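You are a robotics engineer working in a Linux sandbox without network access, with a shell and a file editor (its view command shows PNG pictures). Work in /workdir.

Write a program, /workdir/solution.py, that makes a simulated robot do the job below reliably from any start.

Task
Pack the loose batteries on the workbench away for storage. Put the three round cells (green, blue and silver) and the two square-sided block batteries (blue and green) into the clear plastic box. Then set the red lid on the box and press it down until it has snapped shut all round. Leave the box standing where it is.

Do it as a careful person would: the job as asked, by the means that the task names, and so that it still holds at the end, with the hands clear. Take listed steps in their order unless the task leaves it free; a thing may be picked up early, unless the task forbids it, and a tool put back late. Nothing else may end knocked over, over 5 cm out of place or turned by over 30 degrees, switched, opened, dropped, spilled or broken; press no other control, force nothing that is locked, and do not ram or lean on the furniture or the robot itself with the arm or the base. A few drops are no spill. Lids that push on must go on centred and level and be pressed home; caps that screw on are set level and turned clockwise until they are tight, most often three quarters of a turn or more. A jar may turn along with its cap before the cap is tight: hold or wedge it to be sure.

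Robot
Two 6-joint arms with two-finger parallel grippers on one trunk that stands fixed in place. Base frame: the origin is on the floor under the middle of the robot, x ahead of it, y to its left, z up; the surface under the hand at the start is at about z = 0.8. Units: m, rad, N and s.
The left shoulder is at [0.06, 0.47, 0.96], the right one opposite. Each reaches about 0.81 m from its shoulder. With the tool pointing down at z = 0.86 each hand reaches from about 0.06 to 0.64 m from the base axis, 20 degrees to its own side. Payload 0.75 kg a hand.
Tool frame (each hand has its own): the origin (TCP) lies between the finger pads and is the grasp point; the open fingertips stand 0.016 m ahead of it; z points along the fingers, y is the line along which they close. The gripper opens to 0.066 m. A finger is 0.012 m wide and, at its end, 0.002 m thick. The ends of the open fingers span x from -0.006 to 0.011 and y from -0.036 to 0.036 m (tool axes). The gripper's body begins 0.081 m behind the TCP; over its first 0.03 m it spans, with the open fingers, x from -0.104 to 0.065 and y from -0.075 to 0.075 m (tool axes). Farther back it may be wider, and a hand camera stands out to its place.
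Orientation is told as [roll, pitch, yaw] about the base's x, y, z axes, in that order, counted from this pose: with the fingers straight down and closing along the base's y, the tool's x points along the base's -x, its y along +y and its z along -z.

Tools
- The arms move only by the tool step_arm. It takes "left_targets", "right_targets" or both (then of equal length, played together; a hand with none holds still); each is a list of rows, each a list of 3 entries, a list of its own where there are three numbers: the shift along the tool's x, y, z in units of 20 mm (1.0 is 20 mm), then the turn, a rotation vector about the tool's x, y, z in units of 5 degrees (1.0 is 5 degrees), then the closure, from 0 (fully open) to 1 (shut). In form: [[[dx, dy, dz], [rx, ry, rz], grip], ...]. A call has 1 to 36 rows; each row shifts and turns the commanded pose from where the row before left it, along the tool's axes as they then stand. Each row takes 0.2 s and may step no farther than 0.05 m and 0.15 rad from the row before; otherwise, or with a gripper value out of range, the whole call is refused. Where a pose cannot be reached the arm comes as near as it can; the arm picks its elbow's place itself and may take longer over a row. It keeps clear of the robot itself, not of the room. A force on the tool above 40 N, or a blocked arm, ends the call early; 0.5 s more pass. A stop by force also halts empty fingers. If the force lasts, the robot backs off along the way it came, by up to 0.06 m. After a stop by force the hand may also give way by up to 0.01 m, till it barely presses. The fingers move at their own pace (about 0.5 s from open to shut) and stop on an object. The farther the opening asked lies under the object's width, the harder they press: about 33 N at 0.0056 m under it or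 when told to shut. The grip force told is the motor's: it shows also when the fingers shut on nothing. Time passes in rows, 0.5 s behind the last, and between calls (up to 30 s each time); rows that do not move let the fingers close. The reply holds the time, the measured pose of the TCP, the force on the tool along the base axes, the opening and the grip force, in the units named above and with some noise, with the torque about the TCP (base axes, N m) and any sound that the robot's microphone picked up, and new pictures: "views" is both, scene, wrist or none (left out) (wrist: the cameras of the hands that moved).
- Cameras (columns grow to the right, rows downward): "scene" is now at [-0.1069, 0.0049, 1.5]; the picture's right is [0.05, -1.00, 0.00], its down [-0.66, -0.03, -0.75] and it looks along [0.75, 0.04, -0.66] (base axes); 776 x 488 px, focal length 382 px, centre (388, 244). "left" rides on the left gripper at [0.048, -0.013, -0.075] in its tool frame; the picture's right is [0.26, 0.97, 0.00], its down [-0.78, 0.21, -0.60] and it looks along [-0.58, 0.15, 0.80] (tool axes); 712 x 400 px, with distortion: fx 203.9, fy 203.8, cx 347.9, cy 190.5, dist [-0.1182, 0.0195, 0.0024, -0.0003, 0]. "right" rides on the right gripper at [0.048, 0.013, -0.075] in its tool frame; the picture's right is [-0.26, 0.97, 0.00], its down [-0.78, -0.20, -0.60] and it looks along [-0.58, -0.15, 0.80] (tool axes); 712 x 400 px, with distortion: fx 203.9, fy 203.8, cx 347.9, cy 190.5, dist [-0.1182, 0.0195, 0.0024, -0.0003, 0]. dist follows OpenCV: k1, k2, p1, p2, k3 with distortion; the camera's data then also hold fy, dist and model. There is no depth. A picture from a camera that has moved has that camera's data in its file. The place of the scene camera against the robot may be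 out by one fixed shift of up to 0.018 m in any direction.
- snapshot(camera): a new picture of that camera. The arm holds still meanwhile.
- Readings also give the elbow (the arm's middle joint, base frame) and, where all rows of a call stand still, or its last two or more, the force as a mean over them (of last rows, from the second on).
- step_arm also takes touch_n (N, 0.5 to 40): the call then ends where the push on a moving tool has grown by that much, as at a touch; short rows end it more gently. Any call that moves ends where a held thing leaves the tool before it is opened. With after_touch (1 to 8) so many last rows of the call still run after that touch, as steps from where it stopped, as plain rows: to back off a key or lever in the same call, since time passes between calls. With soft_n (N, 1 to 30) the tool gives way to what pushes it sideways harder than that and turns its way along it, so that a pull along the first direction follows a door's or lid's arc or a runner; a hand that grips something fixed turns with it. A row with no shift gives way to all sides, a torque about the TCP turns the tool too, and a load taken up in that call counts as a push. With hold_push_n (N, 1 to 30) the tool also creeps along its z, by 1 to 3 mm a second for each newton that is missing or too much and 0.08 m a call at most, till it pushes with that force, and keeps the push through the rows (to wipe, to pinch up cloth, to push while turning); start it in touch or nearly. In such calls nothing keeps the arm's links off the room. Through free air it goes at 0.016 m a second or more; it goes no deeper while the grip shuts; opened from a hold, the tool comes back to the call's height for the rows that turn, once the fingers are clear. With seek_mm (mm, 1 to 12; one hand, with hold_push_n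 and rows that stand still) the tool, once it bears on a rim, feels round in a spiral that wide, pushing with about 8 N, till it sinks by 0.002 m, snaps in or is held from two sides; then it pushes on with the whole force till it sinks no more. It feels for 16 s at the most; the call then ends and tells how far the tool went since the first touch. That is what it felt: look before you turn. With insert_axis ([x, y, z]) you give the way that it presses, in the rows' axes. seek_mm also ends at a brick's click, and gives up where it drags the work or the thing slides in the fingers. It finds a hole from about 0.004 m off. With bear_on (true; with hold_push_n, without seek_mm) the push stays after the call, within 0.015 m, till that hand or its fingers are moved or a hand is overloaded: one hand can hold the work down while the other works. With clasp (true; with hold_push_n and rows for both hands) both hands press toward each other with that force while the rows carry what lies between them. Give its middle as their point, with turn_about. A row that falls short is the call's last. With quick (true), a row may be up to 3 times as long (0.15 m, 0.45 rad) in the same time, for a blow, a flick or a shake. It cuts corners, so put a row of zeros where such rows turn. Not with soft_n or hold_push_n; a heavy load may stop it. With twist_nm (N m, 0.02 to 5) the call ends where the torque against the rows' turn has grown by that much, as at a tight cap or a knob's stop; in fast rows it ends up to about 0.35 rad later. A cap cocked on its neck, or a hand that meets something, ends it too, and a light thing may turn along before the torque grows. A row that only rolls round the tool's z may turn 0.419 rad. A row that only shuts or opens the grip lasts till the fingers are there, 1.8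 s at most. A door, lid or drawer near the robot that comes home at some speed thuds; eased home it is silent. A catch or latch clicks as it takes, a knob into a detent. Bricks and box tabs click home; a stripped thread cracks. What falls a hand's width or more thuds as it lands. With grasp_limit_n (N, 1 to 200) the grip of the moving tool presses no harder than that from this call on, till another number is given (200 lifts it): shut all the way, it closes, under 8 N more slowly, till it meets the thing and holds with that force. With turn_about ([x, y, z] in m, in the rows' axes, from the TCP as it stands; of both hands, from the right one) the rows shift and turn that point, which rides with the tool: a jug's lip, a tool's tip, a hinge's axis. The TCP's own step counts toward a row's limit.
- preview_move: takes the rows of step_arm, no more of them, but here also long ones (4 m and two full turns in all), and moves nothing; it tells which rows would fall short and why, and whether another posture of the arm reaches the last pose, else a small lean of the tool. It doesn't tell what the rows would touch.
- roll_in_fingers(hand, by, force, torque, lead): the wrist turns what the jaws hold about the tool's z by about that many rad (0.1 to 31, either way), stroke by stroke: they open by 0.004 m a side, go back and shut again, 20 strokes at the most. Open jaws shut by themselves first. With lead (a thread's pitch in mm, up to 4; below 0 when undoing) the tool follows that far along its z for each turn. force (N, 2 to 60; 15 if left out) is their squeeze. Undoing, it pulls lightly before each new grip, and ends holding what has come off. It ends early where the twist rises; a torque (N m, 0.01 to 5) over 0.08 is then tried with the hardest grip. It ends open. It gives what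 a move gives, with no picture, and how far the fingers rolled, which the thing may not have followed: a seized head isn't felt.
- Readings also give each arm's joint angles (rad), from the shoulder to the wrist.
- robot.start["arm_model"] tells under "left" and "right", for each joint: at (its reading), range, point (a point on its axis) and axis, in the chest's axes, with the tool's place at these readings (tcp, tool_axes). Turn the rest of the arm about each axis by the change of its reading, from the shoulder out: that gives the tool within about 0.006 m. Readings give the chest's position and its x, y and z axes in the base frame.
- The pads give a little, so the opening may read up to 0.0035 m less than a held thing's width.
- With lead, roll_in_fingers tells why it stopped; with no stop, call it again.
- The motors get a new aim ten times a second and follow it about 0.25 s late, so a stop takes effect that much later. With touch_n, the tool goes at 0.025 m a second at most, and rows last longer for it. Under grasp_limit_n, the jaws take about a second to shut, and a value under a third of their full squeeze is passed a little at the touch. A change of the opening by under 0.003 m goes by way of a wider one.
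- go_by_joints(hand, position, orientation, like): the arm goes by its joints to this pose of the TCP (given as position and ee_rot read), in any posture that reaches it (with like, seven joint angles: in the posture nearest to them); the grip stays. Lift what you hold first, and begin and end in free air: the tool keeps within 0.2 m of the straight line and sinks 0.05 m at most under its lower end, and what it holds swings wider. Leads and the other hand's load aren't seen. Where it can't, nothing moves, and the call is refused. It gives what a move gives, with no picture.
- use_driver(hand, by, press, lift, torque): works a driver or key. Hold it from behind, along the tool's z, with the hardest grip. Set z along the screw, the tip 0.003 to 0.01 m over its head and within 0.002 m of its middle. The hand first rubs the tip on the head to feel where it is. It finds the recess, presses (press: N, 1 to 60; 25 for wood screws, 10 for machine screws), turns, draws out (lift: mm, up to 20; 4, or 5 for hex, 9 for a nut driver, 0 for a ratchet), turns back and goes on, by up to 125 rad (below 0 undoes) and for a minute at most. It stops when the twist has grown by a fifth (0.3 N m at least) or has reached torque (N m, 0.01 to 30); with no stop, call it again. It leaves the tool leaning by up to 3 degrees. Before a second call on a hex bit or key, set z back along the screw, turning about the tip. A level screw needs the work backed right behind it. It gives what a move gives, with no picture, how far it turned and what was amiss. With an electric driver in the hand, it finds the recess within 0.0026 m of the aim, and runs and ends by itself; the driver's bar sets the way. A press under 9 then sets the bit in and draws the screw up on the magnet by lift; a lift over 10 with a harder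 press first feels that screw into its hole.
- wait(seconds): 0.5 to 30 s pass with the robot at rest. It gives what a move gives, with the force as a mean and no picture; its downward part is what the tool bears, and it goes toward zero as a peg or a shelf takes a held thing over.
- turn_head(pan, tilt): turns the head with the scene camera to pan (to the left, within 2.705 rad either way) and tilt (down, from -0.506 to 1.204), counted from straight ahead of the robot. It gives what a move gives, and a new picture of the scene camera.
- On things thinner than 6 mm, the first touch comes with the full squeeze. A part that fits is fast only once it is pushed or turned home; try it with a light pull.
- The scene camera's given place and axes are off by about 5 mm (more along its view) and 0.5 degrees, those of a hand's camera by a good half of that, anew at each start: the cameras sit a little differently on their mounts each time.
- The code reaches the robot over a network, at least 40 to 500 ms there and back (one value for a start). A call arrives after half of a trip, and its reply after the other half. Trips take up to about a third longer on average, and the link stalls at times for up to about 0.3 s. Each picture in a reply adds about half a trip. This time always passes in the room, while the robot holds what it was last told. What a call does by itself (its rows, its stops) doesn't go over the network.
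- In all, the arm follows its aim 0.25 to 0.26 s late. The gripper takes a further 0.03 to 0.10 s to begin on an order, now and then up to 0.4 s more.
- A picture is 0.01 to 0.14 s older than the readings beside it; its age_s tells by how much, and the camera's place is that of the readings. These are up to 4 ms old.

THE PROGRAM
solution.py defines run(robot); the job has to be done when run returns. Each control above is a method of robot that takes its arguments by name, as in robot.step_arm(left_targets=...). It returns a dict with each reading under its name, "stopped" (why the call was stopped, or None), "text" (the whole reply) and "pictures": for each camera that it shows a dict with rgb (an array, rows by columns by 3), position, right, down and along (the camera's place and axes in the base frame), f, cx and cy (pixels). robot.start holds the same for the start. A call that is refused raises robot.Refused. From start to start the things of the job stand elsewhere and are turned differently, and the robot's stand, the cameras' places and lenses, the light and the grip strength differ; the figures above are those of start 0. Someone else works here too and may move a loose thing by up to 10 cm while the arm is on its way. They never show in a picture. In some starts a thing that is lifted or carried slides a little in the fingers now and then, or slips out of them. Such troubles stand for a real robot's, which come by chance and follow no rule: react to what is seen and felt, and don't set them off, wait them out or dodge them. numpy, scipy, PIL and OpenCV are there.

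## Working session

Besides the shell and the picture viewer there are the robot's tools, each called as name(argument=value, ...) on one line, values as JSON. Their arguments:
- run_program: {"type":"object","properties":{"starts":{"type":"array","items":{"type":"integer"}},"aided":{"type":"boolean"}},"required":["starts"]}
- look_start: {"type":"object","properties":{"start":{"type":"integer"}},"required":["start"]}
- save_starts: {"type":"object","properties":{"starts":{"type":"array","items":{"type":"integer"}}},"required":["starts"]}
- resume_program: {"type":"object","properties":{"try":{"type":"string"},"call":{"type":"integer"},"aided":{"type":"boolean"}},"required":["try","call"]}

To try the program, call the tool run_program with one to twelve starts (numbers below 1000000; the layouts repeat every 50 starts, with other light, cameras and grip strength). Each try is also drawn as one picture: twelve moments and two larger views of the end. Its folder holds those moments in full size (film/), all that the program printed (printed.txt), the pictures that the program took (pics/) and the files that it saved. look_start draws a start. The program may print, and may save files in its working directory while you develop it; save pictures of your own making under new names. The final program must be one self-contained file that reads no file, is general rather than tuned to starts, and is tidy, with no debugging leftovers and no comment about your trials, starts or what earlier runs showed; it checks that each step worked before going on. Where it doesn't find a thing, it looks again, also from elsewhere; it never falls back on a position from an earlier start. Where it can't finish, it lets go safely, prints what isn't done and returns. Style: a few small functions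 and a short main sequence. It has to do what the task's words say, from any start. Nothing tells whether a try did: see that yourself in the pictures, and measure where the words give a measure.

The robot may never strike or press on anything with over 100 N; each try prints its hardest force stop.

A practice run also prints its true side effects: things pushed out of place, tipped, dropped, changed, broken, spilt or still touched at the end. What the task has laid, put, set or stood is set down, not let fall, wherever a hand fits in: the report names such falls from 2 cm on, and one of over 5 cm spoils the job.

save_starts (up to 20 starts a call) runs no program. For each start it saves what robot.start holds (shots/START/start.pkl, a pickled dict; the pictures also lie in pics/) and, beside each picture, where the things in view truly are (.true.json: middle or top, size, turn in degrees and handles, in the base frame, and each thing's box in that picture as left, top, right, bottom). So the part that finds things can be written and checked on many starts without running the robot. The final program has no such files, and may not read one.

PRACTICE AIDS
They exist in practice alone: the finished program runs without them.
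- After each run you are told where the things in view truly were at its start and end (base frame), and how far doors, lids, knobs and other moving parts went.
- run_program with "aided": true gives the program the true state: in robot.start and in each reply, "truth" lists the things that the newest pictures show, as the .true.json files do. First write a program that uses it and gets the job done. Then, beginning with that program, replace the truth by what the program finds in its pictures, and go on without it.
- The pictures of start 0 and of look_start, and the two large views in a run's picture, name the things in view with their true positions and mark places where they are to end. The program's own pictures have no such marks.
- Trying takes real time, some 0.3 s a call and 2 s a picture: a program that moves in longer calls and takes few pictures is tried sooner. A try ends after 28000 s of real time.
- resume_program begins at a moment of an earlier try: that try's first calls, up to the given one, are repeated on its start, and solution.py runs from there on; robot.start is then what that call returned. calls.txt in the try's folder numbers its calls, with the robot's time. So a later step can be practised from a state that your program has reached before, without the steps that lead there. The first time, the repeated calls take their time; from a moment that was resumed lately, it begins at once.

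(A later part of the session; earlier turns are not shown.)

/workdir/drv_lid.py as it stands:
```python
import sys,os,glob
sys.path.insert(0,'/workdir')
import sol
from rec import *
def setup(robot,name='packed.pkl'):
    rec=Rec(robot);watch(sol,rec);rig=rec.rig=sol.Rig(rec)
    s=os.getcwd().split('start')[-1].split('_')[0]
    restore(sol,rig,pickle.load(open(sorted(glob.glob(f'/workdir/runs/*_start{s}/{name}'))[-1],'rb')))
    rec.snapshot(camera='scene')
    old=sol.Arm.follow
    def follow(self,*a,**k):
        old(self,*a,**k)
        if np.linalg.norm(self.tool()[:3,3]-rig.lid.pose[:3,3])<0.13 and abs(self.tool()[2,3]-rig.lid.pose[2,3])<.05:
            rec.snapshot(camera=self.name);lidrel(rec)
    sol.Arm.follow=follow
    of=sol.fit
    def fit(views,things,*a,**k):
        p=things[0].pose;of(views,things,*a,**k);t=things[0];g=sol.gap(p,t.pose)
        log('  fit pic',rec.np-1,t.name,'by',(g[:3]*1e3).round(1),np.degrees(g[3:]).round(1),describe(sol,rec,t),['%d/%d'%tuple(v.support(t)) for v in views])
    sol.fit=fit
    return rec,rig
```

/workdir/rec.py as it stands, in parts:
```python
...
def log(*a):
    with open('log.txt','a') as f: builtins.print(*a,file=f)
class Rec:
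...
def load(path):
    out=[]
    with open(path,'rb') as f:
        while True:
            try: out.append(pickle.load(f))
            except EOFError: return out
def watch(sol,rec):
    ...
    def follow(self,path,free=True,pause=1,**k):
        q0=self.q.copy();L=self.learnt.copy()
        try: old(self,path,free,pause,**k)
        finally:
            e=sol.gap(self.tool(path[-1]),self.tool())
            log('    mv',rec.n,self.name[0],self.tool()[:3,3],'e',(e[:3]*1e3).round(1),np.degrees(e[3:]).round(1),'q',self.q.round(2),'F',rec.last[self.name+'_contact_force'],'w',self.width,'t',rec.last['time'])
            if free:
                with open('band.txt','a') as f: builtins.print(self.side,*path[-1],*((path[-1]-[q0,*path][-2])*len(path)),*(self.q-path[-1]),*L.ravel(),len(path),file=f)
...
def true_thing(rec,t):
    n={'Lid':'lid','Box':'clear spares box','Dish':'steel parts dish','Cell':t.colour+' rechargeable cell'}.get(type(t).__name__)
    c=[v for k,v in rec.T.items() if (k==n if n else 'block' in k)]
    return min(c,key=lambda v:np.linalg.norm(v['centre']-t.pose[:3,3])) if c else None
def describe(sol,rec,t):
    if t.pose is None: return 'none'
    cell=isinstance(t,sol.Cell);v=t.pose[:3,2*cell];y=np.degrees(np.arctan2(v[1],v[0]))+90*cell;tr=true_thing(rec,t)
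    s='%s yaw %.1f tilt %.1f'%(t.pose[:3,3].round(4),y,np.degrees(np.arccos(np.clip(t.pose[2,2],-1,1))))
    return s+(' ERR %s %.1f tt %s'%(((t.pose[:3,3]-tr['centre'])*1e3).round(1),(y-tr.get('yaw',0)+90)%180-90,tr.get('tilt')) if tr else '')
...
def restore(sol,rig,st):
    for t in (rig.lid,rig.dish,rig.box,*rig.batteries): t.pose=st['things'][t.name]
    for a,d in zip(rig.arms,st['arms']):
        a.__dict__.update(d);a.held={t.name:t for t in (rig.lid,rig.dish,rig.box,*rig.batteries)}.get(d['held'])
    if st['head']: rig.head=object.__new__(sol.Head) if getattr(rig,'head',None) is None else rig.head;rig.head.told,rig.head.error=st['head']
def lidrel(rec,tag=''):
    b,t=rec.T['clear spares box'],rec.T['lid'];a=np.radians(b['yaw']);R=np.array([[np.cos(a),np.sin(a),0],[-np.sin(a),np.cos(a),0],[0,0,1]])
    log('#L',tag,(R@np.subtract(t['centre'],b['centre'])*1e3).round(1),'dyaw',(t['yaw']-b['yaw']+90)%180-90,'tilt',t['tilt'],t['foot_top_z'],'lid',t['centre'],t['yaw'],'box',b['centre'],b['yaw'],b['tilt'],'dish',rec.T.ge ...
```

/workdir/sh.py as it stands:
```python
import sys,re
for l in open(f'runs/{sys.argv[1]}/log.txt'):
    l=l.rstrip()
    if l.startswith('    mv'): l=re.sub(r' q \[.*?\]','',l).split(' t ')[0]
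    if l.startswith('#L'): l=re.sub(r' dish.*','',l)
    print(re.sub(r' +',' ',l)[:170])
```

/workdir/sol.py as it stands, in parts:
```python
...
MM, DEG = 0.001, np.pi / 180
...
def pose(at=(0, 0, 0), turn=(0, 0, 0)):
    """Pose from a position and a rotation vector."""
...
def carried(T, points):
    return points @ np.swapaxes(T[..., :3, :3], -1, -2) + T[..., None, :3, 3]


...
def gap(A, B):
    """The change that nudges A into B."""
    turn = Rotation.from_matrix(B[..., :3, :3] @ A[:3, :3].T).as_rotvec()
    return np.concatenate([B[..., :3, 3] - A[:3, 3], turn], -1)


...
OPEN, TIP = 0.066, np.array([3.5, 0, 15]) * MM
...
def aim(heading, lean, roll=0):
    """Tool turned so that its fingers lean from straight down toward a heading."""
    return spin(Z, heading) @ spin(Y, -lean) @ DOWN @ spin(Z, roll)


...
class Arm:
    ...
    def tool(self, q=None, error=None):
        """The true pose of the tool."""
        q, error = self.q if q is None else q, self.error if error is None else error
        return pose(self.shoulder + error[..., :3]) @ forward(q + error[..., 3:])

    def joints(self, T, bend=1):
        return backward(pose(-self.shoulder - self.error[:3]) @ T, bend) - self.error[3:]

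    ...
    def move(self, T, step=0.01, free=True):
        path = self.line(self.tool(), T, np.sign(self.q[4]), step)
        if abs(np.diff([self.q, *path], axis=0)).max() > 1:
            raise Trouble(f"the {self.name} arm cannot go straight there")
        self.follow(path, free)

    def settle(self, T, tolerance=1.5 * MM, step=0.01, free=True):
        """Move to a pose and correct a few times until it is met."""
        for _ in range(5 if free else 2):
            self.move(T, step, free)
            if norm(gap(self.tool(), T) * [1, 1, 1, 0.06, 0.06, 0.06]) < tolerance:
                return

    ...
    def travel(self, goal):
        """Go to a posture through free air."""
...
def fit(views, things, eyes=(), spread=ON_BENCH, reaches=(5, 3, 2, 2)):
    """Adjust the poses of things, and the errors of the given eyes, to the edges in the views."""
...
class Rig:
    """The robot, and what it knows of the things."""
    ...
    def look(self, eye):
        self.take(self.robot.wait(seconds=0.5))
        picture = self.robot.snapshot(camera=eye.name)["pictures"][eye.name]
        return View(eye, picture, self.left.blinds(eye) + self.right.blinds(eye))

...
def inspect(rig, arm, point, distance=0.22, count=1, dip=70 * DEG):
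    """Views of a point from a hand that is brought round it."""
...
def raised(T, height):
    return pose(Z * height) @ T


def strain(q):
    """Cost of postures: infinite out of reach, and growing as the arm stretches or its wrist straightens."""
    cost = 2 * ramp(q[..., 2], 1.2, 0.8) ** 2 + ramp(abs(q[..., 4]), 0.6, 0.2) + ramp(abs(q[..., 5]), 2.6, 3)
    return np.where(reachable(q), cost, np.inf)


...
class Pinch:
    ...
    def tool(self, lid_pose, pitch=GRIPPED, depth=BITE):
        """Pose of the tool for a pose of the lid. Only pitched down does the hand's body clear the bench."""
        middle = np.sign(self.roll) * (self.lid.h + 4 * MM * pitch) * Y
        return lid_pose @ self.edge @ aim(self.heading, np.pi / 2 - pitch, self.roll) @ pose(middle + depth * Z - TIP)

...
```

```bash
cd /workdir && python3 sh.py 027_start5 | sed 's/ lid \[.*box/ box/; s/ w 0.*//; s/dyaw//' | awk '/^ mv/{printf "%s ",$0;next}{print}' | sed 's/\] \[[^]]*\] F/] F/' | cut -c1-190
```

```text
 mv 2 r [ 0.3153 -0.0417 1.0164] e [ 1.6 -1.5 1. ] F [2.1, 4.1, 2.3]  mv 5 r [ 0.3043 -0.1099 0.9683] e [-1.6 0.1 1.5] [ 0.4 -0.1 0.2] F [0.8, -0.7, -1.6]  fit pic 3 red lid by [-1. -6. -0.4
press 50 0 [ 1.1241 1.099 0.3771 -0.061 1.7316 0.0195]
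 mv 10 r [0.318 0.054 0.9269] e [1.2 1.7 4.1] F [-3.3, -6.1, -1.6]  mv 11 r [0.3211 0.0582 0.8839] e [ 1.2 -0.5 -11. ] [-0.7 -0. -0.2] F [3.3, 5.1, -6.0] #L [ 0. 0. 31.]  0.0 tilt 0 [0.852, 
 ! 13 step_arm None ['heard: snap']
 mv 13 r [0.3214 0.058 0.8941] e [ 1.5 -0.6 -0.7] F [-3.3, -8.9, -3.2] #L [ 0. 0. 31.]  0.0 tilt 0 [0.852, 0.869] box [0.318, 0.003, 0.83] -82.0 0
 mv 15 r [0.3209 0.0596 0.9059] e [ 1. 0.9 11.1] F [-3.3, -8.1, 2.0] #L [ 0. 0. 31.]  0.0 tilt 0 [0.852, 0.869] box [0.318, 0.003, 0.83] -82.0 0
 mv 17 r [0.3189 0.0565 0.892 ] e [-1. -2.2 -2.8] F [0.7, 0.4, -1.6] #L [ 0. 0. 31.]  0.0 tilt 0 [0.852, 0.869] box [0.318, 0.003, 0.83] -82.0 0
 mv 19 r [0.3192 0.058 0.8866] e [-0.7 -0.7 -8.3] F [0.3, -2.8, -5.0] #L [ 0. 0. 31.]  0.0 tilt 0 [0.852, 0.869] box [0.318, 0.003, 0.83] -82.0 0
 mv 21 r [0.3199 0.0595 0.8783] e [-0.8 -0.7 -5. ] F [1.8, 4.4, -2.9] #L [ 0. 0. 31.]  0.0 tilt 0 [0.852, 0.869] box [0.318, 0.003, 0.83] -82.0 0
 mv 23 r [0.3205 0.0604 0.8799] e [-0.2 0.2 0.6] F [-4.7, -10.9, -2.3] #L [ 0. 0. 31.]  0.0 tilt 0 [0.852, 0.869] box [0.317, 0.002, 0.83] -82.0 0
 mv 25 r [0.321 0.0612 0.8856] e [ 0.3 1. 10.3] F [-2.5, -5.8, 2.3] #L [-1. 0.1 31. ]  0.0 tilt 0 [0.852, 0.869] box [0.317, 0.001, 0.83] -82.0 0
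 mv 27 r [0.3206 0.06 0.8781] e [-0.1 -0.2 6.9] F [-8.8, -17.3, 0.6] #L [-1. 0.1 31. ]  -1.0 tilt 0 [0.852, 0.869] box [0.317, 0.002, 0.83] -82.0 0
 mv 29 r [0.3206 0.0613 0.8819] e [-0.1 1.1 14.7] F [-1.3, -3.1, 7.5] #L [-1. 0.1 31. ]  0.0 tilt 0 [0.852, 0.869] box [0.317, 0.002, 0.83] -83.0 0
 mv 31 r [0.3214 0.0627 0.8808] e [ 0.7 2.5 17.6] F [-8.3, -18.5, 4.5] #L [ 0. 0. 31.]  0.0 tilt 0 [0.852, 0.869] box [0.318, 0.004, 0.83] -83.0 0
 mv 33 r [0.3219 0.0637 0.8819] e [ 1.2 3.6 22.6] F [10.0, 20.3, 17.7] #L [-1. 0.1 31. ]  0.0 tilt 0 [0.852, 0.869] box [0.319, 0.006, 0.83] -83.0 0
 mv 35 r [0.3183 0.0587 0.8915] e [-1.6 -0. -3.4] F [-1.4, -4.0, -2.4] #L [-1. 0.1 31. ]  0.0 tilt 0 [0.852, 0.869] box [0.319, 0.006, 0.83] -83.0 0
press -50 0 [ 1.0114 0.6469 1.2331 -0.061 1.3277 0.0193]
 mv 37 r [ 0.3315 -0.0416 0.8871] e [-4.5 -2.7 -7.9] F [-3.9, -4.7, -6.2] #L [-0.2 -1. 31. ]  0.0 tilt 0 [0.852, 0.869] box [0.324, -0.051, 0.83] -78.0 0
 mv 39 r [ 0.3353 -0.0375 0.8972] e [-0.7 1.4 2.2] F [4.6, 5.4, -0.6] #L [-0.2 -1. 31. ]  0.0 tilt 0 [0.852, 0.869] box [0.324, -0.051, 0.83] -78.0 0
 mv 41 r [ 0.3349 -0.0383 0.896 ] e [-1. 0.6 0.9] F [1.4, 0.6, -0.9] #L [-0.2 -1. 31. ]  0.0 tilt 0 [0.852, 0.869] box [0.324, -0.051, 0.83] -78.0 0
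 mv 43 r [ 0.335 -0.0382 0.895 ] e [-0.9 0.6 -0.1] F [-7.7, -12.0, -5.3] #L [-0.2 -1. 31. ]  0.0 tilt 0 [0.852, 0.869] box [0.324, -0.051, 0.83] -78.0 0
 mv 45 r [ 0.3364 -0.0387 0.8815] e [ 0.4 0.2 -1.6] F [-5.2, -7.5, -4.3] #L [-0.2 -1. 31. ]  0.0 tilt 0 [0.852, 0.869] box [0.324, -0.051, 0.83] -78.0 0
 mv 47 r [ 0.3364 -0.0388 0.8815] e [0.4 0.1 2.4] F [-0.2, -2.1, -0.5] #L [-0.2 -1. 31. ]  0.0 tilt 0 [0.852, 0.869] box [0.324, -0.051, 0.83] -78.0 0
 mv 49 r [ 0.337 -0.038 0.8811] e [1.1 0.9 6. ] F [1.1, 0.8, 6.3] #L [ 0. 0. 31.]  0.0 tilt 0 [0.852, 0.869] box [0.324, -0.051, 0.83] -78.0 0
 mv 51 r [ 0.3374 -0.0376 0.881 ] e [ 1.4 1.3 10. ] F [1.9, 0.2, 10.1] #L [ 0. 0. 31.]  0.0 tilt 0 [0.852, 0.869] box [0.324, -0.05, 0.83] -78.0 0
 mv 53 r [ 0.3376 -0.037 0.8811] e [ 1.6 1.9 14.1] F [-1.8, -2.9, 10.6] #L [-1. 0.2 31. ]  0.0 tilt 0 [0.852, 0.869] box [0.324, -0.05, 0.83] -78.0 0
 mv 55 r [ 0.3381 -0.0362 0.8811] e [ 2.2 2.7 18.1] F [-3.3, -5.3, 12.6] #L [ 0. 0. 31.]  0.0 tilt 0 [0.852, 0.869] box [0.325, -0.049, 0.83] -78.0 0
 mv 57 r [ 0.3383 -0.0352 0.8816] e [ 2.3 3.7 22.5] F [-10.4, -16.6, 11.3] #L [ 0. 0. 31.]  0.0 tilt 0 [0.852, 0.869] box [0.325, -0.048, 0.83] -78.0 0
 mv 59 r [ 0.3357 -0.039 0.8969] e [-0.3 -0.1 1.8] F [3.1, 3.7, -0.3] #L [ 0. 0. 31.]  0.0 tilt 0 [0.852, 0.869] box [0.325, -0.048, 0.83] -78.0 0
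press 0 0 [ 1.0718 0.8043 0.945 -0.061 1.4585 0.0194]
 mv 61 r [0.3271 0.0102 0.8972] e [-1.2 -0.5 2.1] F [-6.5, -11.4, -3.9] #L [ 0. 0. 31.]  0.0 tilt 0 [0.852, 0.869] box [0.325, -0.048, 0.83] -78.0 0
 mv 63 r [0.3298 0.0111 0.8969] e [1.5 0.4 1.7] F [0.9, 4.3, -0.4] #L [ 0. 0. 31.]  0.0 tilt 0 [0.852, 0.869] box [0.325, -0.048, 0.83] -78.0 0
 mv 65 r [0.329 0.0097 0.8946] e [ 0.7 -0.9 -0.6] F [5.6, 8.4, 0.4] #L [ 0. 0. 31.]  0.0 tilt 0 [0.852, 0.869] box [0.325, -0.048, 0.83] -78.0 0
 mv 67 r [0.3283 0.0093 0.8814] e [-0. -1.4 -1.8] F [-4.9, -11.1, -5.1] #L [ 0. 0. 31.]  0.0 tilt 0 [0.852, 0.869] box [0.325, -0.048, 0.83] -78.0 0
 mv 69 r [0.3287 0.0103 0.8813] e [ 0.4 -0.4 2.1] F [-8.2, -16.0, -2.8] #L [ 0. 0. 31.]  0.0 tilt 0 [0.852, 0.869] box [0.325, -0.048, 0.83] -78.0 0
 mv 71 r [0.3294 0.0115 0.8812] e [1.1 0.8 6.1] F [-1.7, -2.7, 2.7] #L [-1. 0.2 31. ]  0.0 tilt 0 [0.852, 0.869] box [0.325, -0.048, 0.83] -78.0 0
 mv 73 r [0.3298 0.0123 0.8812] e [ 1.5 1.6 10.1] F [-0.6, -1.8, 6.8] #L [ 0. 0. 31.]  0.0 tilt 0 [0.852, 0.87] box [0.326, -0.047, 0.83] -78.0 0
 mv 75 r [0.33 0.0125 0.8814] e [ 1.7 1.8 14.2] F [-8.5, -16.2, 2.9] #L [ 0. 0. 31.]  0.0 tilt 0 [0.852, 0.869] box [0.326, -0.046, 0.83] -78.0 0
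 mv 77 r [0.3301 0.0128 0.8814] e [ 1.7 2.2 18.3] F [-8.9, -18.2, 6.6] #L [ 0. 0. 31.]  0.0 tilt 0 [0.852, 0.869] box [0.326, -0.046, 0.83] -78.0 0
 mv 79 r [0.3307 0.0134 0.8813] e [ 2.4 2.8 22.2] F [2.5, 5.2, 14.3] #L [ 0. 0. 31.]  0.0 tilt 0 [0.852, 0.869] box [0.327, -0.045, 0.83] -78.0 0
 mv 81 r [0.3275 0.0097 0.8953] e [-0.9 -1. 0.1] F [0.7, 2.6, -0.7] #L [ 0. 0. 31.]  0.0 tilt 0 [0.852, 0.869] box [0.327, -0.045, 0.83] -78.0 0
press 0 22 [ 1.1042 0.7452 1.0547 -0.061 1.4078 0.0192]
 mv 83 r [0.3048 0.0075 0.8941] e [-1.6 0.1 -0.9] F [1.5, 3.5, 0.1] #L [ 0. 0. 31.]  0.0 tilt 0 [0.852, 0.869] box [0.327, -0.045, 0.83] -78.0 0
 mv 85 r [0.3076 0.0067 0.8944] e [ 1.1 -0.7 -0.7] F [1.0, 0.8, -1.6] #L [ 0. 0. 31.]  0.0 tilt 0 [0.852, 0.869] box [0.327, -0.045, 0.83] -78.0 0
 mv 87 r [0.3072 0.0072 0.895 ] e [ 0.7 -0.2 -0.1] F [-2.7, -4.3, -2.8] #L [ 0. 0. 31.]  0.0 tilt 0 [0.852, 0.869] box [0.327, -0.045, 0.83] -78.0 0
 mv 89 r [0.3073 0.0071 0.8813] e [ 0.9 -0.4 -1.8] F [7.1, 13.3, 0.8] #L [ 0. 0. 31.]  0.0 tilt 0 [0.852, 0.869] box [0.327, -0.045, 0.83] -78.0 0
 mv 91 r [0.3075 0.008 0.8811] e [1. 0.5 2. ] F [4.2, 6.0, 1.4] #L [ 0. 0. 31.]  0.0 tilt 0 [0.852, 0.869] box [0.327, -0.045, 0.83] -78.0 0
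 mv 93 r [0.3076 0.0085 0.881 ] e [1.1 1. 6. ] F [-0.1, -2.9, 3.4] #L [-1. 0.2 31. ]  0.0 tilt 0 [0.852, 0.869] box [0.327, -0.045, 0.83] -78.0 0
 mv 95 r [0.3077 0.0089 0.8811] e [ 1.2 1.4 10.1] F [-2.0, -6.0, 5.7] #L [ 0. 0. 31.]  0.0 tilt 0 [0.852, 0.869] box [0.327, -0.044, 0.83] -79.0 0
 mv 97 r [0.308 0.0094 0.8814] e [ 1.5 1.9 14.4] F [-10.0, -23.4, 2.8] #L [-1. 0.2 31. ]  0.0 tilt 0 [0.852, 0.869] box [0.327, -0.044, 0.83] -79.0 0
 mv 99 r [0.308 0.0101 0.8811] e [ 1.6 2.7 18. ] F [-3.6, -7.8, 11.8] #L [ 0. 0. 31.]  0.0 tilt 0 [0.852, 0.869] box [0.327, -0.043, 0.83] -79.0 0
 mv 101 r [0.3084 0.011 0.8813] e [ 1.9 3.6 22.2] F [-1.6, -3.4, 14.0] #L [ 0. 0. 31.]  0.0 tilt 0 [0.852, 0.869] box [0.327, -0.042, 0.83] -79.0 0
 mv 103 r [0.3065 0.0077 0.8932] e [-0. 0.3 -1.8] F [0.6, 1.2, -2.4] #L [ 0. 0. 31.]  -1.0 tilt 0 [0.852, 0.869] box [0.327, -0.042, 0.83] -79.0 0
press 0 -22 [ 1.0409 0.8752 0.8113 -0.061 1.5213 0.0195]
 mv 105 r [0.349 0.0144 0.8975] e [-1.2 0.5 2.3] F [8.5, 13.1, 3.2] #L [ 0. 0. 31.]  -1.0 tilt 0 [0.852, 0.869] box [0.327, -0.042, 0.83] -79.0 0
 mv 107 r [0.3505 0.0135 0.8971] e [ 0.4 -0.3 1.9] F [-0.4, -0.5, -1.0] #L [ 0. 0. 31.]  -1.0 tilt 0 [0.852, 0.869] box [0.327, -0.042, 0.83] -79.0 0
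 mv 109 r [0.3504 0.0133 0.8963] e [ 0.3 -0.6 1. ] F [-11.3, -20.8, -6.5] #L [ 0. 0. 31.]  -1.0 tilt 0 [0.852, 0.869] box [0.327, -0.042, 0.83] -79.0 0
 mv 111 r [0.3502 0.0135 0.8825] e [ 0. -0.4 -0.8] F [6.8, 12.4, 1.2] #L [ 0. 0. 31.]  -1.0 tilt 0 [0.852, 0.869] box [0.327, -0.042, 0.83] -79.0 0
 mv 113 r [0.3508 0.0144 0.8813] e [0.6 0.5 2. ] F [0.0, -3.0, -0.9] #L [ 0. 0. 31.]  0.0 tilt 0 [0.852, 0.869] box [0.327, -0.042, 0.83] -79.0 0
 mv 115 r [0.3515 0.0153 0.8811] e [1.4 1.4 5.9] F [13.9, 23.6, 10.1] #L [ 0. 0. 31.]  -1.0 tilt 0 [0.852, 0.869] box [0.327, -0.041, 0.83] -79.0 0
 mv 117 r [0.3517 0.0158 0.8812] e [ 1.6 1.9 10. ] F [6.2, 10.2, 8.4] #L [ 0. 0. 31.]  0.0 tilt 0 [0.852, 0.869] box [0.328, -0.041, 0.83] -79.0 0
 mv 119 r [0.3515 0.0163 0.8815] e [ 1.4 2.4 14.2] F [-9.4, -14.9, 3.9] #L [ 0. 0. 31.]  0.0 tilt 0 [0.852, 0.869] box [0.328, -0.04, 0.83] -79.0 0
 mv 121 r [0.3521 0.0171 0.8817] e [ 2. 3.2 18.4] F [1.4, 4.0, 11.5] #L [ 0. 0. 31.]  0.0 tilt 0 [0.852, 0.869] box [0.328, -0.039, 0.83] -79.0 0
 mv 123 r [0.3526 0.0177 0.8817] e [ 2.4 3.8 22.4] F [6.5, 10.6, 14.4] #L [-1. 0.2 31. ]  0.0 tilt 0 [0.852, 0.869] box [0.329, -0.039, 0.83] -79.0 0
 mv 125 r [0.3506 0.0147 0.8957] e [0.4 0.8 0.4] F [10.5, 18.0, 3.2] #L [ 0. 0. 31.]  0.0 tilt 0 [0.852, 0.869] box [0.329, -0.038, 0.83] -79.0 0
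```

```bash
cd /workdir && cat > x_press2.py <<'E'
import sys
sys.path.insert(0,'/workdir')
from drv_lid import *
from sol import *
def go(robot,spots,depths=(5,2,0,-2,-4,-7,-10,-14,-18)):
    rec=Rec(robot);rig=rec.rig=sol.Rig(rec)
    s=os.getcwd().split('start')[-1].split('_')[0]
    restore(sol,rig,pickle.load(open(sorted(glob.glob(f'/workdir/runs/*_start{s}/landed.pkl'))[-1],'rb')))
    arm=rig.right
    views=inspect(rig,arm,rig.lid.pose[:3,3],0.24,2)+[rig.look(rig.head)]
    rig.lid.pose=rig.box.pose@pose(Z*(rig.box.h+0.001))
    sol.fit(views,[rig.lid],spread=np.repeat([0.005, 0.1], 3), reaches=(12, 10, 8, 6, 4, 3, 2, 2))
    log(describe(sol,rec,rig.lid),rec.T['lid'])
    arm.opening=0
    for x,y in spots:
        p=carried(rig.lid.pose,np.array([[x*MM,y*MM,5.5*MM]]))[0];t=p-arm.shoulder
        lean=np.arange(0,45,5)*DEG
        T=pose(p)@aim(np.arctan2(t[1],t[0]),lean)@pose(-TIP);k=np.argmin(strain(arm.joints(T))+(lean/.5)**2);T=T[k]
        log('press',x,y,'lean',5*k,arm.joints(T).round(2))
        arm.travel(arm.joints(raised(T,.04)))
        arm.settle(raised(T,.012))
        for d in depths:
            arm.move(raised(T,d*MM),step=.002,free=False);rec.snapshot(camera=arm.name);l=rec.T['lid'];b=rec.T['clear spares box']
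            log('  ',d,(gap(T,arm.tool())[:3]*1e3).round(1),rec.last[arm.name+'_contact_force'][2],l['centre'][2],l['tilt'],l['foot_top_z'],b['centre'][:2])
        arm.move(raised(T,.04),free=False)
    log(rec.T['lid'])
E
cat > solution.py <<'E'
import sys
sys.path.insert(0,'/workdir')
from x_press2 import go
def run(robot): go(robot,((-50,0),(50,0),(0,25),(0,-25),(0,0)))
E
```

```text
(no output)
```

resume_program(try="026_start5", call=282, aided=true)

```text
start 5: the program ran to its end; ended at 590 s after 120 calls; force stops 0; side effects: none; picture: runs/028_start5/film.png
truly, at the start (base frame, m): green rechargeable cell middle [0.45, 0.15, 0.807], turned 0.0 degrees; clear spares box middle [0.317, 0.013, 0.83], turned -82.0 degrees; blue rechargeable cell middle [0.39, 0.15, 0.807], turned 0.0 degrees; silver rechargeable cell middle [0.33, 0.15, 0.807], turned 0.0 degrees; block battery middle [0.444, 0.0, 0.824], turned -56.0 degrees; block battery middle [0.418, -0.057, 0.824], turned -175.0 degrees; lid middle [0.36, -0.19, 0.85], turned -90.0 degrees; steel parts dish middle [0.36, -0.19, 0.821], turned -90.0 degrees; large nut middle [0.538, -0.14, 0.803], turned -90.0 degrees; large washer middle [0.553, -0.175, 0.801], turned -10.0 degrees; wing nut middle [0.558, -0.215, 0.807], turned -50.0 degrees; soldering iron cord middle [0.578, 0.005, 0.808]; brass wool tip cleaner middle [0.61, -0.165, 0.814], turned -90.0 degrees; circuit board with a cold joint middle [0.6, -0.28, 0.806], turned -84.0 degrees; red spare board middle [0.55, 0.145, 0.804], turned -79.0 degrees; soldering iron middle [0.7, -0.085, 0.838], turned 90.0 degrees
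truly, at the end (base frame, m): clear spares box middle [0.326, 0.017, 0.83], turned -82.0 degrees; lid middle [0.325, 0.017, 0.861], turned -82.0 degrees; steel parts dish middle [0.36, -0.19, 0.821], turned -90.0 degrees; soldering iron cord middle [0.578, 0.005, 0.808]; large nut middle [0.538, -0.14, 0.803], turned -90.0 degrees; red spare board middle [0.55, 0.145, 0.804], turned -79.0 degrees; large washer middle [0.553, -0.175, 0.801], turned -10.0 degrees; wing nut middle [0.558, -0.215, 0.807], turned -50.0 degrees; black spare board middle [0.545, 0.455, 0.804], turned -116.0 degrees; brass wool tip cleaner middle [0.61, -0.165, 0.814], turned -90.0 degrees; heat dial middle [0.68, 0.05, 0.83], turned to -125.0 degrees (shut -125.0, open 125.0); soldering iron middle [0.7, -0.085, 0.838], turned 90.0 degrees; soldering station switch middle [0.684, 0.088, 0.827], turned to -10.0 degrees (shut -10.0, open 10.0); marker pen middle [0.61, 0.38, 0.809], turned -20.0 degrees; circuit board with a cold joint middle [0.6, -0.28, 0.806], turned -84.0 degrees; iron stand middle [0.711, -0.085, 0.827], turned -90.0 degrees
truly, parts that move: parts scale tare button slides from 0 (shut) to 2 (open) mm: -0 at the start, -0 to -0 on the way, -0 at the end; heat dial turns from -125 (shut) to 125 (open) degrees: -125 at the start, -125 to -125 on the way, -125 at the end; soldering station switch turns from -10 (shut) to 10 (open) degrees: -10 at the start, -10 to -10 on the way, -10 at the end
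```

```bash
cd /workdir && sed 's/  */ /g' runs/028_start5/log.txt
```

```text
[0.3265 0.0074 0.8602] yaw 98.6 tilt 0.0 ERR [ 8.5 4.4 -0.8] 0.6 tt 0 {'name': 'lid', 'centre': [0.318, 0.003, 0.861], 'size': [0.17, 0.098, 0.017], 'yaw': -82.0, 'tilt': 0, 'foot_top_z': [0.852, 0.869]}
press -50 0 lean 0 [ 1.01 0.64 1.23 -0.06 1.34 0.02]
 5 [-0.4 -0.7 1.8] -5.8 0.861 0 [0.852, 0.869] [0.318, 0.003]
 2 [0.9 1.3 2.5] -0.8 0.861 0 [0.852, 0.869] [0.318, 0.003]
 ! 16 step_arm None ['heard: snap']
 0 [ 0. -0.3 0.4] -0.4 0.861 0 [0.852, 0.869] [0.318, 0.003]
 -2 [0.2 0.2 0.3] -3.0 0.861 0 [0.852, 0.869] [0.318, 0.003]
 -4 [1. 0.7 0.4] 4.1 0.861 0 [0.852, 0.869] [0.318, 0.003]
 -7 [1.2 0.8 0.3] 7.6 0.861 0 [0.852, 0.869] [0.318, 0.003]
 -10 [1.5 1.2 0.4] 8.1 0.861 0 [0.852, 0.869] [0.319, 0.004]
 -14 [1.8 1.7 0.4] 6.1 0.861 0 [0.852, 0.869] [0.319, 0.004]
 -18 [2.4 2.2 0.5] 11.8 0.861 0 [0.852, 0.869] [0.319, 0.005]
press 50 0 lean 15 [ 1.12 0.74 1.07 -0.06 1.14 0.02]
 5 [-0.7 0.2 2. ] -3.4 0.861 0 [0.852, 0.869] [0.319, 0.005]
 2 [0.1 0.8 2. ] -3.9 0.861 0 [0.852, 0.869] [0.319, 0.005]
 0 [0.2 1.5 2. ] 1.3 0.861 0 [0.852, 0.869] [0.319, 0.005]
 -2 [0.4 1.6 1.6] 2.8 0.861 0 [0.852, 0.869] [0.319, 0.005]
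 -4 [0.6 1.9 1.6] 6.8 0.861 0 [0.852, 0.869] [0.32, 0.005]
 -7 [1.1 2.2 2. ] -1.2 0.861 0 [0.852, 0.869] [0.32, 0.006]
 -10 [1.3 2.8 1.8] 6.0 0.861 0 [0.852, 0.869] [0.32, 0.006]
 -14 [2.1 3.8 1.9] 2.9 0.861 0 [0.852, 0.869] [0.32, 0.007]
 -18 [2.5 4.6 1.8] 12.6 0.861 0 [0.852, 0.869] [0.321, 0.008]
press 0 25 lean 5 [ 1.11 0.66 1.2 -0.06 1.27 0.02]
 5 [ 0.4 -0.4 5. ] -4.7 0.861 0 [0.852, 0.869] [0.321, 0.008]
 2 [0.4 0.5 2. ] -4.9 0.861 0 [0.852, 0.869] [0.321, 0.008]
 0 [ 0.6 -0.1 0.8] -0.6 0.861 0 [0.852, 0.869] [0.321, 0.008]
 -2 [0.8 0.7 0.7] 4.6 0.861 0 [0.852, 0.869] [0.321, 0.009]
 -4 [1.1 1.7 0.8] 0.4 0.861 0 [0.852, 0.869] [0.321, 0.009]
 -7 [1.3 1.8 0.9] 2.5 0.861 0 [0.852, 0.869] [0.321, 0.009]
 -10 [1.4 1.9 0.8] 7.5 0.861 0 [0.852, 0.869] [0.321, 0.01]
 -14 [1.6 1.9 0.9] 5.9 0.861 0 [0.852, 0.869] [0.322, 0.01]
 -18 [1.9 2.4 1.1] 5.0 0.861 0 [0.852, 0.869] [0.322, 0.011]
press 0 -25 lean 10 [ 1.04 0.71 1.11 -0.06 1.21 0.02]
 5 [0.1 0.9 4.7] -4.6 0.861 0 [0.852, 0.869] [0.322, 0.011]
 2 [0.2 0.8 2.3] -1.7 0.861 0 [0.852, 0.869] [0.322, 0.011]
 0 [-0.3 -0. 2. ] -2.7 0.861 0 [0.852, 0.869] [0.322, 0.011]
 -2 [0.5 0.6 1.5] -1.2 0.861 0 [0.852, 0.869] [0.322, 0.011]
 -4 [0.7 0.8 1.3] -0.7 0.861 0 [0.852, 0.869] [0.322, 0.011]
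 -7 [1.2 1.4 1.5] 3.3 0.861 0 [0.852, 0.869] [0.322, 0.011]
 -10 [1.4 1.7 1.5] 6.5 0.861 0 [0.852, 0.869] [0.323, 0.012]
 -14 [1.7 2. 1.5] 5.0 0.861 0 [0.852, 0.869] [0.323, 0.012]
 -18 [2.2 2.9 1.7] 3.5 0.861 0 [0.852, 0.869] [0.324, 0.013]
press 0 0 lean 10 [ 1.07 0.65 1.22 -0.06 1.16 0.02]
 5 [-0.6 -1.3 2.1] -6.5 0.861 0 [0.852, 0.869] [0.324, 0.013]
 2 [-0.2 -0.9 2.5] -2.5 0.861 0 [0.852, 0.869] [0.324, 0.013]
 0 [ 0.2 -0.3 1.2] 0.0 0.861 0 [0.852, 0.869] [0.324, 0.013]
 -2 [0.6 0.1 1.2] 0.9 0.861 0 [0.852, 0.869] [0.324, 0.013]
 -4 [0.4 0.2 1.2] -0.6 0.861 0 [0.852, 0.869] [0.324, 0.014]
 -7 [0.9 0.9 1.4] 0.4 0.861 0 [0.852, 0.869] [0.324, 0.014]
 -10 [1.1 1.3 1.5] 6.7 0.861 0 [0.852, 0.869] [0.325, 0.015]
 -14 [1.7 2.2 1.5] 6.9 0.861 0 [0.852, 0.869] [0.325, 0.016]
 -18 [2.4 3.3 1.3] 9.3 0.861 0 [0.852, 0.869] [0.326, 0.017]
{'name': 'lid', 'centre': [0.325, 0.017, 0.861], 'size': [0.17, 0.098, 0.017], 'yaw': -82.0, 'tilt': 0, 'foot_top_z': [0.852, 0.869]}
```

```bash
cd /workdir && grep -l "snap'" runs/*/log.txt runs/*/printed.txt; grep -l "heard: snap" runs/*/*.txt; cat x_press.py | head -50
```

```text
runs/012_start2/log.txt
runs/027_start5/log.txt
runs/028_start5/log.txt
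runs/012_start2/log.txt
runs/027_start5/log.txt
runs/028_start5/log.txt
import sys
sys.path.insert(0,'/workdir')
from mot import *
def run(robot):
    G=Rig(robot);a=G.arms['right'];l=G.arms['left']
    G.snap('scene');t=G.T['lid'];c=np.array(t['centre']);Y=rz(D(t['yaw']))
    l.line(l.pose()[0]+[0,0.02,0.0])
    a.grip(1)
    R=aim(D(55),D(20),0);a.jump(c+[0,-0.03,0.08],R)
    for x,y in((0,0),(.065,0),(-.065,0)):
        p=c+Y@[x,y,0.009]-R@[.0035,0,.015]
        a.line(p+[0,0,0.015],R);a.settle(2)
        for dz in(0.002,-.004,-.010,-.016,-.022,-.028,-.034,-0.04):
            q=a.solve(p+[0,0,dz],R,a.q);a.tp=p;r=a.play([q],learn=False);a.say('dz%g'%dz)
            if dz in(-.01,-.022,-.04) or r['stopped']: G.snap('left');G.tell('lid')
            if r['stopped']: break
        for dz in (-0.02,0): 
            if not r['stopped']: a.play([a.solve(p+[0,0,dz],R,a.q)],learn=False)
        a.line(p+[0,0,0.02],R);G.snap('left');G.tell('lid','spares')
```

```bash
cd /workdir && sed 's/  */ /g' runs/012_start2/log.txt | cut -c1-200 | head -36
```

```text
 snap 1 scene 
2 line l [0.39 0.1635 0.9157] e [ 0.5 -1. -2.2] [-0. 0.5 0. ] F [12.4, -8.9, -6.3] q [ 0.51 0.13 2.26 -1.34 -0.5 1.04] w 0.0661 0.1 
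3 grip r [ 0.3735 -0.1261 0.9885] e [ 0.4 -0.5 3.2] [-0. 0. 0.3] F [-0.4, -0.1, -10.8] q [0.53 0.14 2.26 2.06 0.88 2.23] w 0.0 19.5 
4 jump r [ 0.3893 -0.0197 0.933 ] e [-1.7 -3.7 -8. ] [-0.7 0.9 -0.4] F [-10.9, -16.3, -2.0] q [0.95 0.5 1.3 0.01 0.95 0. ] w 0.0 19.5 
 wanted q [ 0.95 0.5 1.29 0.01 0.95 -0. ]
5 line r [0.3881 0.0098 0.8927] e [-1.9 -2.7 -7.6] [-1.1 0.6 0.1] F [-10.9, -17.4, 1.0] q [ 0.99 0.63 1.22 -0.01 0.91 0.04] w 0.0 19.6 
8 settle3 r [0.3898 0.013 0.8999] e [-0.1 0.5 -0.4] [0.1 0. 0.1] F [12.0, 18.6, -2.0] q [ 0.99 0.62 1.22 -0. 0.9 0.04] w 0.0 19.9 
 [[-1.9, -2.7, -7.6], [-1.2, -0.4, -6.3], [-1.6, -1.1, -4.9], [-0.1, 0.5, -0.4]]
9 dz0.002 r [0.3884 0.0102 0.8863] e [-1.6 -2.3 1. ] [-0.3 0.2 0.2] F [2.8, 2.0, 6.3] q [ 0.99 0.63 1.25 -0. 0.87 0.03] w 0.0 19.4 
10 dz-0.004 r [0.3889 0.0116 0.8834] e [-1. -0.9 -1.9] [-0.1 0. 0.2] F [-8.3, -13.2, 4.5] q [ 0.99 0.64 1.25 -0.01 0.86 0.04] w 0.0 19.5 
11 dz-0.01 r [0.3901 0.013 0.8821] e [ 0.1 0.5 -3.2] [ 0.5 -0.4 -0.2] F [3.8, 5.5, 13.6] q [ 0.99 0.64 1.26 -0.01 0.83 0.04] w 0.0 19.8 ['heard: snap']
 snap 12 left 
 T lid [0.393, 0.017, 0.859] -68.0 0 [0.851, 0.868] 
13 dz-0.016 r [0.3907 0.0144 0.8822] e [ 0.7 1.9 -3.1] [ 0.9 -0.6 -0.3] F [2.3, 2.9, 18.3] q [ 0.99 0.64 1.26 -0.01 0.83 0.05] w 0.0 19.2 
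14 dz-0.022 r [0.3919 0.0157 0.8818] e [ 2. 3.2 -3.5] [ 1.5 -1.1 -0.3] F [1.3, 4.6, 20.4] q [ 0.99 0.64 1.26 -0.01 0.81 0.05] w 0.0 19.8 
 snap 15 left 
 T lid [0.395, 0.02, 0.859] -68.0 0 [0.851, 0.868] 
16 dz-0.028 r [0.3927 0.0174 0.8821] e [ 2.7 4.9 -3.2] [ 1.9 -1.3 -0.3] F [0.4, 0.2, 24.6] q [ 0.99 0.64 1.26 -0.01 0.8 0.05] w 0.0 19.4 
17 dz-0.034 r [0.3936 0.0188 0.8818] e [ 3.6 6.3 -3.5] [ 2.5 -1.6 -0.2] F [0.4, 0.6, 28.2] q [ 0.99 0.64 1.27 -0.01 0.78 0.05] w 0.0 19.1 
18 dz-0.04 r [0.3946 0.0206 0.8815] e [ 4.7 8.2 -3.8] [ 3.1 -2.1 -0.2] F [4.4, 6.3, 33.5] q [ 0.99 0.64 1.27 -0.01 0.77 0.05] w 0.0 19.7 
 snap 19 left 
 T lid [0.398, 0.024, 0.859] -68.0 0 [0.851, 0.868] 
22 line r [0.3886 0.0109 0.9034] e [-1.4 -1.6 -1.9] [-0.4 0.3 -0.2] F [0.7, -1.3, -9.4] q [ 0.99 0.62 1.21 -0.01 0.92 0.04] w 0.0 19.5 
 snap 23 left 
 T clear spares box [0.393, 0.017, 0.83] -68.0 0 [0.8, 0.861] 
 T lid [0.393, 0.017, 0.859] -68.0 0 [0.851, 0.868] 
24 line r [ 0.4137 -0.0481 0.8981] e [-0.6 -0.3 -2.2] [-0.5 0.2 -0.3] F [14.5, 17.4, -1.7] q [ 0.88 0.51 1.42 0.04 0.82 -0.09] w 0.0 19.2 
25 settle1 r [ 0.4148 -0.0483 0.8988] e [ 0.5 -0.5 -1.4] [-0. 0.3 -0.2] F [12.1, 14.7, -2.5] q [ 0.87 0.51 1.42 0.05 0.82 -0.1 ] w 0.0 19.7 
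 [[-0.6, -0.3, -2.2], [0.5, -0.5, -1.4]]
26 dz0.002 r [ 0.4131 -0.0492 0.8857] e [-1.1 -1.4 0.4] [-0.2 -0.1 0.3] F [2.6, 2.2, 4.5] q [ 0.87 0.52 1.45 0.04 0.77 -0.11] w 0.0 20.2 
27 dz-0.004 r [ 0.4142 -0.0477 0.8823] e [-0.1 0. -3. ] [-0.2 -0.1 -0.1] F [-10.0, -13.1, 3.6] q [ 0.88 0.53 1.44 0.04 0.77 -0.1 ] w 0.0 18.9 
28 dz-0.01 r [ 0.4155 -0.0464 0.8815] e [ 1.2 1.4 -3.8] [ 0.8 -0.6 -0.1] F [2.7, 3.2, 15.2] q [ 0.87 0.53 1.46 0.05 0.74 -0.1 ] w 0.0 19.3 
 snap 29 left 
 T lid [0.394, 0.019, 0.859] -67.0 0 [0.851, 0.868] 
30 dz-0.016 r [ 0.4158 -0.046 0.8816] e [ 1.5 1.8 -3.7] [ 0.9 -0.6 -0. ] F [0.5, 1.3, 18.1] q [ 0.87 0.53 1.45 0.05 0.74 -0.11] w 0.0 19.6 
31 dz-0.022 r [ 0.4167 -0.0443 0.8812] e [ 2.4 3.4 -4.1] [ 1.6 -1. -0.1] F [5.2, 5.0, 22.0] q [ 0.87 0.53 1.46 0.05 0.72 -0.1 ] w 0.0 19.8 
```

```bash
cd /workdir && grep "T lid" runs/011_start2/log.txt | tail -3; head -3 runs/012_start2/calls.txt; cat > solution.py <<'E'
import sys
sys.path.insert(0,'/workdir')
from x_press2 import go
def run(robot): go(robot,((0,0),),(5,3,2,1,0,-1,-2,-4,-7,-10,-14,-18,-24,-30,-36,-42))
E
```

```text
    T lid [0.392, 0.015, 0.866] -68.0 4 [0.85, 0.881] 
    T lid [0.391, 0.015, 0.864] -68.0 4 [0.849, 0.878] 
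    T lid [0.391, 0.014, 0.861] -68.0 0 [0.852, 0.869] 
1 4.5 s step_arm
2 5.8 s turn_head
3 6.9 s step_arm
```

resume_program(try="026_start5", call=282, aided=true)

```text
start 5: the program crashed; ended at 514 s after 44 calls; force stops 1, the hardest at 45 N; side effects: spares box/cap is still touched; picture: runs/029_start5/film.png
truly, at the start (base frame, m): green rechargeable cell middle [0.45, 0.15, 0.807], turned 0.0 degrees; clear spares box middle [0.317, 0.013, 0.83], turned -82.0 degrees; blue rechargeable cell middle [0.39, 0.15, 0.807], turned 0.0 degrees; silver rechargeable cell middle [0.33, 0.15, 0.807], turned 0.0 degrees; block battery middle [0.444, 0.0, 0.824], turned -56.0 degrees; block battery middle [0.418, -0.057, 0.824], turned -175.0 degrees; lid middle [0.36, -0.19, 0.85], turned -90.0 degrees; steel parts dish middle [0.36, -0.19, 0.821], turned -90.0 degrees; large nut middle [0.538, -0.14, 0.803], turned -90.0 degrees; large washer middle [0.553, -0.175, 0.801], turned -10.0 degrees; wing nut middle [0.558, -0.215, 0.807], turned -50.0 degrees; soldering iron cord middle [0.578, 0.005, 0.808]; brass wool tip cleaner middle [0.61, -0.165, 0.814], turned -90.0 degrees; circuit board with a cold joint middle [0.6, -0.28, 0.806], turned -84.0 degrees; red spare board middle [0.55, 0.145, 0.804], turned -79.0 degrees; soldering iron middle [0.7, -0.085, 0.838], turned 90.0 degrees
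truly, at the end (base frame, m): clear spares box middle [0.325, 0.013, 0.83], turned -82.0 degrees; lid middle [0.325, 0.013, 0.861], turned -82.0 degrees; steel parts dish middle [0.36, -0.19, 0.821], turned -90.0 degrees; soldering iron cord middle [0.578, 0.005, 0.808]; large nut middle [0.538, -0.14, 0.803], turned -90.0 degrees; red spare board middle [0.55, 0.145, 0.804], turned -79.0 degrees; large washer middle [0.553, -0.175, 0.801], turned -10.0 degrees; wing nut middle [0.558, -0.215, 0.807], turned -50.0 degrees; brass wool tip cleaner middle [0.61, -0.165, 0.814], turned -90.0 degrees; black spare board middle [0.545, 0.455, 0.804], turned -116.0 degrees; heat dial middle [0.68, 0.05, 0.83], turned to -125.0 degrees (shut -125.0, open 125.0); soldering station switch middle [0.684, 0.088, 0.827], turned to -10.0 degrees (shut -10.0, open 10.0); soldering iron middle [0.7, -0.085, 0.838], turned 90.0 degrees; marker pen middle [0.61, 0.38, 0.809], turned -20.0 degrees; cross screwdriver middle [0.69, 0.205, 0.815], turned -6.0 degrees; circuit board with a cold joint middle [0.6, -0.28, 0.806], turned -84.0 degrees
truly, parts that move: parts scale tare button slides from 0 (shut) to 2 (open) mm: -0 at the start, -0 to -0 on the way, -0 at the end; heat dial turns from -125 (shut) to 125 (open) degrees: -125 at the start, -125 to -125 on the way, -125 at the end; soldering station switch turns from -10 (shut) to 10 (open) degrees: -10 at the start, -10 to -10 on the way, -10 at the end
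Traceback (most recent call last):
  File "solution.py", line 4, in run
    def run(robot): go(robot,((0,0),),(5,3,2,1,0,-1,-2,-4,-7,-10,-14,-18,-24,-30,-36,-42))
                    ~~^^^^^^^^^^^^^^^^^^^^^^^^^^^^^^^^^^^^^^^^^^^^^^^^^^^^^^^^^^^^^^^^^^^^
  File "/workdir/x_press2.py", line 23, in go
    arm.move(raised(T,d*MM),step=.002,free=False);rec.snapshot(camera=arm.name);l=rec.T['lid'];b=rec.T['clear spares box']
    ~~~~~~~~^^^^^^^^^^^^^^^^^^^^^^^^^^^^^^^^^^^^^
  File "/workdir/sol.py", line 246, in move
    self.follow(path, free)
    ~~~~~~~~~~~^^^^^^^^^^^^
  File "/workdir/sol.py", line 213, in follow
    self.rig.take(self.rig.robot.step_arm(**{self.name + "_targets": rows[i:i + 36]}, **options))
    ~~~~~~~~~~~~~^^^^^^^^^^^^^^^^^^^^^^^^^^^^^^^^^^^^^^^^^^^^^^^^^^^^^^^^^^^^^^^^^^^^^^^^^^^^^^^^
  File "/workdir/sol.py", line 720, in take
    raise Trouble(reply["stopped"])
sol.Trouble: stopped in row 23 (right hand): the force on the tool passed its limit at 45 N (the readings are from after the stop); the commanded pose is now the measured one
```

```bash
cd /workdir && sed 's/  */ /g' runs/029_start5/log.txt
```

```text
[0.3266 0.0075 0.8602] yaw 98.6 tilt 0.1 ERR [ 8.6 4.5 -0.8] 0.6 tt 0 {'name': 'lid', 'centre': [0.318, 0.003, 0.861], 'size': [0.17, 0.098, 0.017], 'yaw': -82.0, 'tilt': 0, 'foot_top_z': [0.852, 0.869]}
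press 0 0 lean 10 [ 1.07 0.65 1.22 -0.06 1.16 0.02]
 5 [ 0.6 -0.2 3.2] -5.1 0.861 0 [0.852, 0.869] [0.318, 0.003]
 3 [ 0.3 -0.2 3.4] -0.5 0.861 0 [0.852, 0.869] [0.318, 0.003]
 2 [0.6 1. 3. ] -0.8 0.861 0 [0.852, 0.869] [0.318, 0.003]
 1 [0.3 0.8 1.8] -0.1 0.861 0 [0.852, 0.869] [0.318, 0.003]
 ! 22 step_arm None ['heard: snap']
 0 [0.4 0.7 1.6] -0.5 0.861 0 [0.852, 0.869] [0.318, 0.003]
 -1 [0.5 0.9 1.4] -2.1 0.861 0 [0.852, 0.869] [0.318, 0.003]
 -2 [0.6 1. 1.4] -1.5 0.861 0 [0.852, 0.869] [0.318, 0.003]
 -4 [1. 1. 1.1] 6.4 0.861 0 [0.852, 0.869] [0.318, 0.003]
 -7 [0.8 1.4 1.5] -1.3 0.861 0 [0.852, 0.869] [0.319, 0.004]
 -10 [1.2 1.9 1.3] 7.6 0.861 0 [0.852, 0.869] [0.319, 0.004]
 -14 [1.8 3. 1.6] 7.2 0.861 0 [0.852, 0.869] [0.319, 0.005]
 -18 [2.5 4.3 1.4] 11.1 0.861 0 [0.852, 0.869] [0.32, 0.006]
 -24 [3.2 5.3 1.6] 13.6 0.86 0 [0.852, 0.869] [0.321, 0.008]
 -30 [4.4 6.7 1.9] 20.0 0.86 0 [0.852, 0.869] [0.322, 0.01]
 -36 [5.9 8.5 1.6] 19.5 0.86 0 [0.852, 0.869] [0.324, 0.012]
 ! 44 step_arm stopped in row 23 (right hand): the force on the tool passed its limit at 45 N (the readings are from after the stop); the commanded pose is now the measured one ['stops so far: 1, the hardest at 45 N', 'stopped in row 23 (right hand): the force on the tool passed its limit at 45 N (the readings are from after the stop); the commanded pose is now the measured one']
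```

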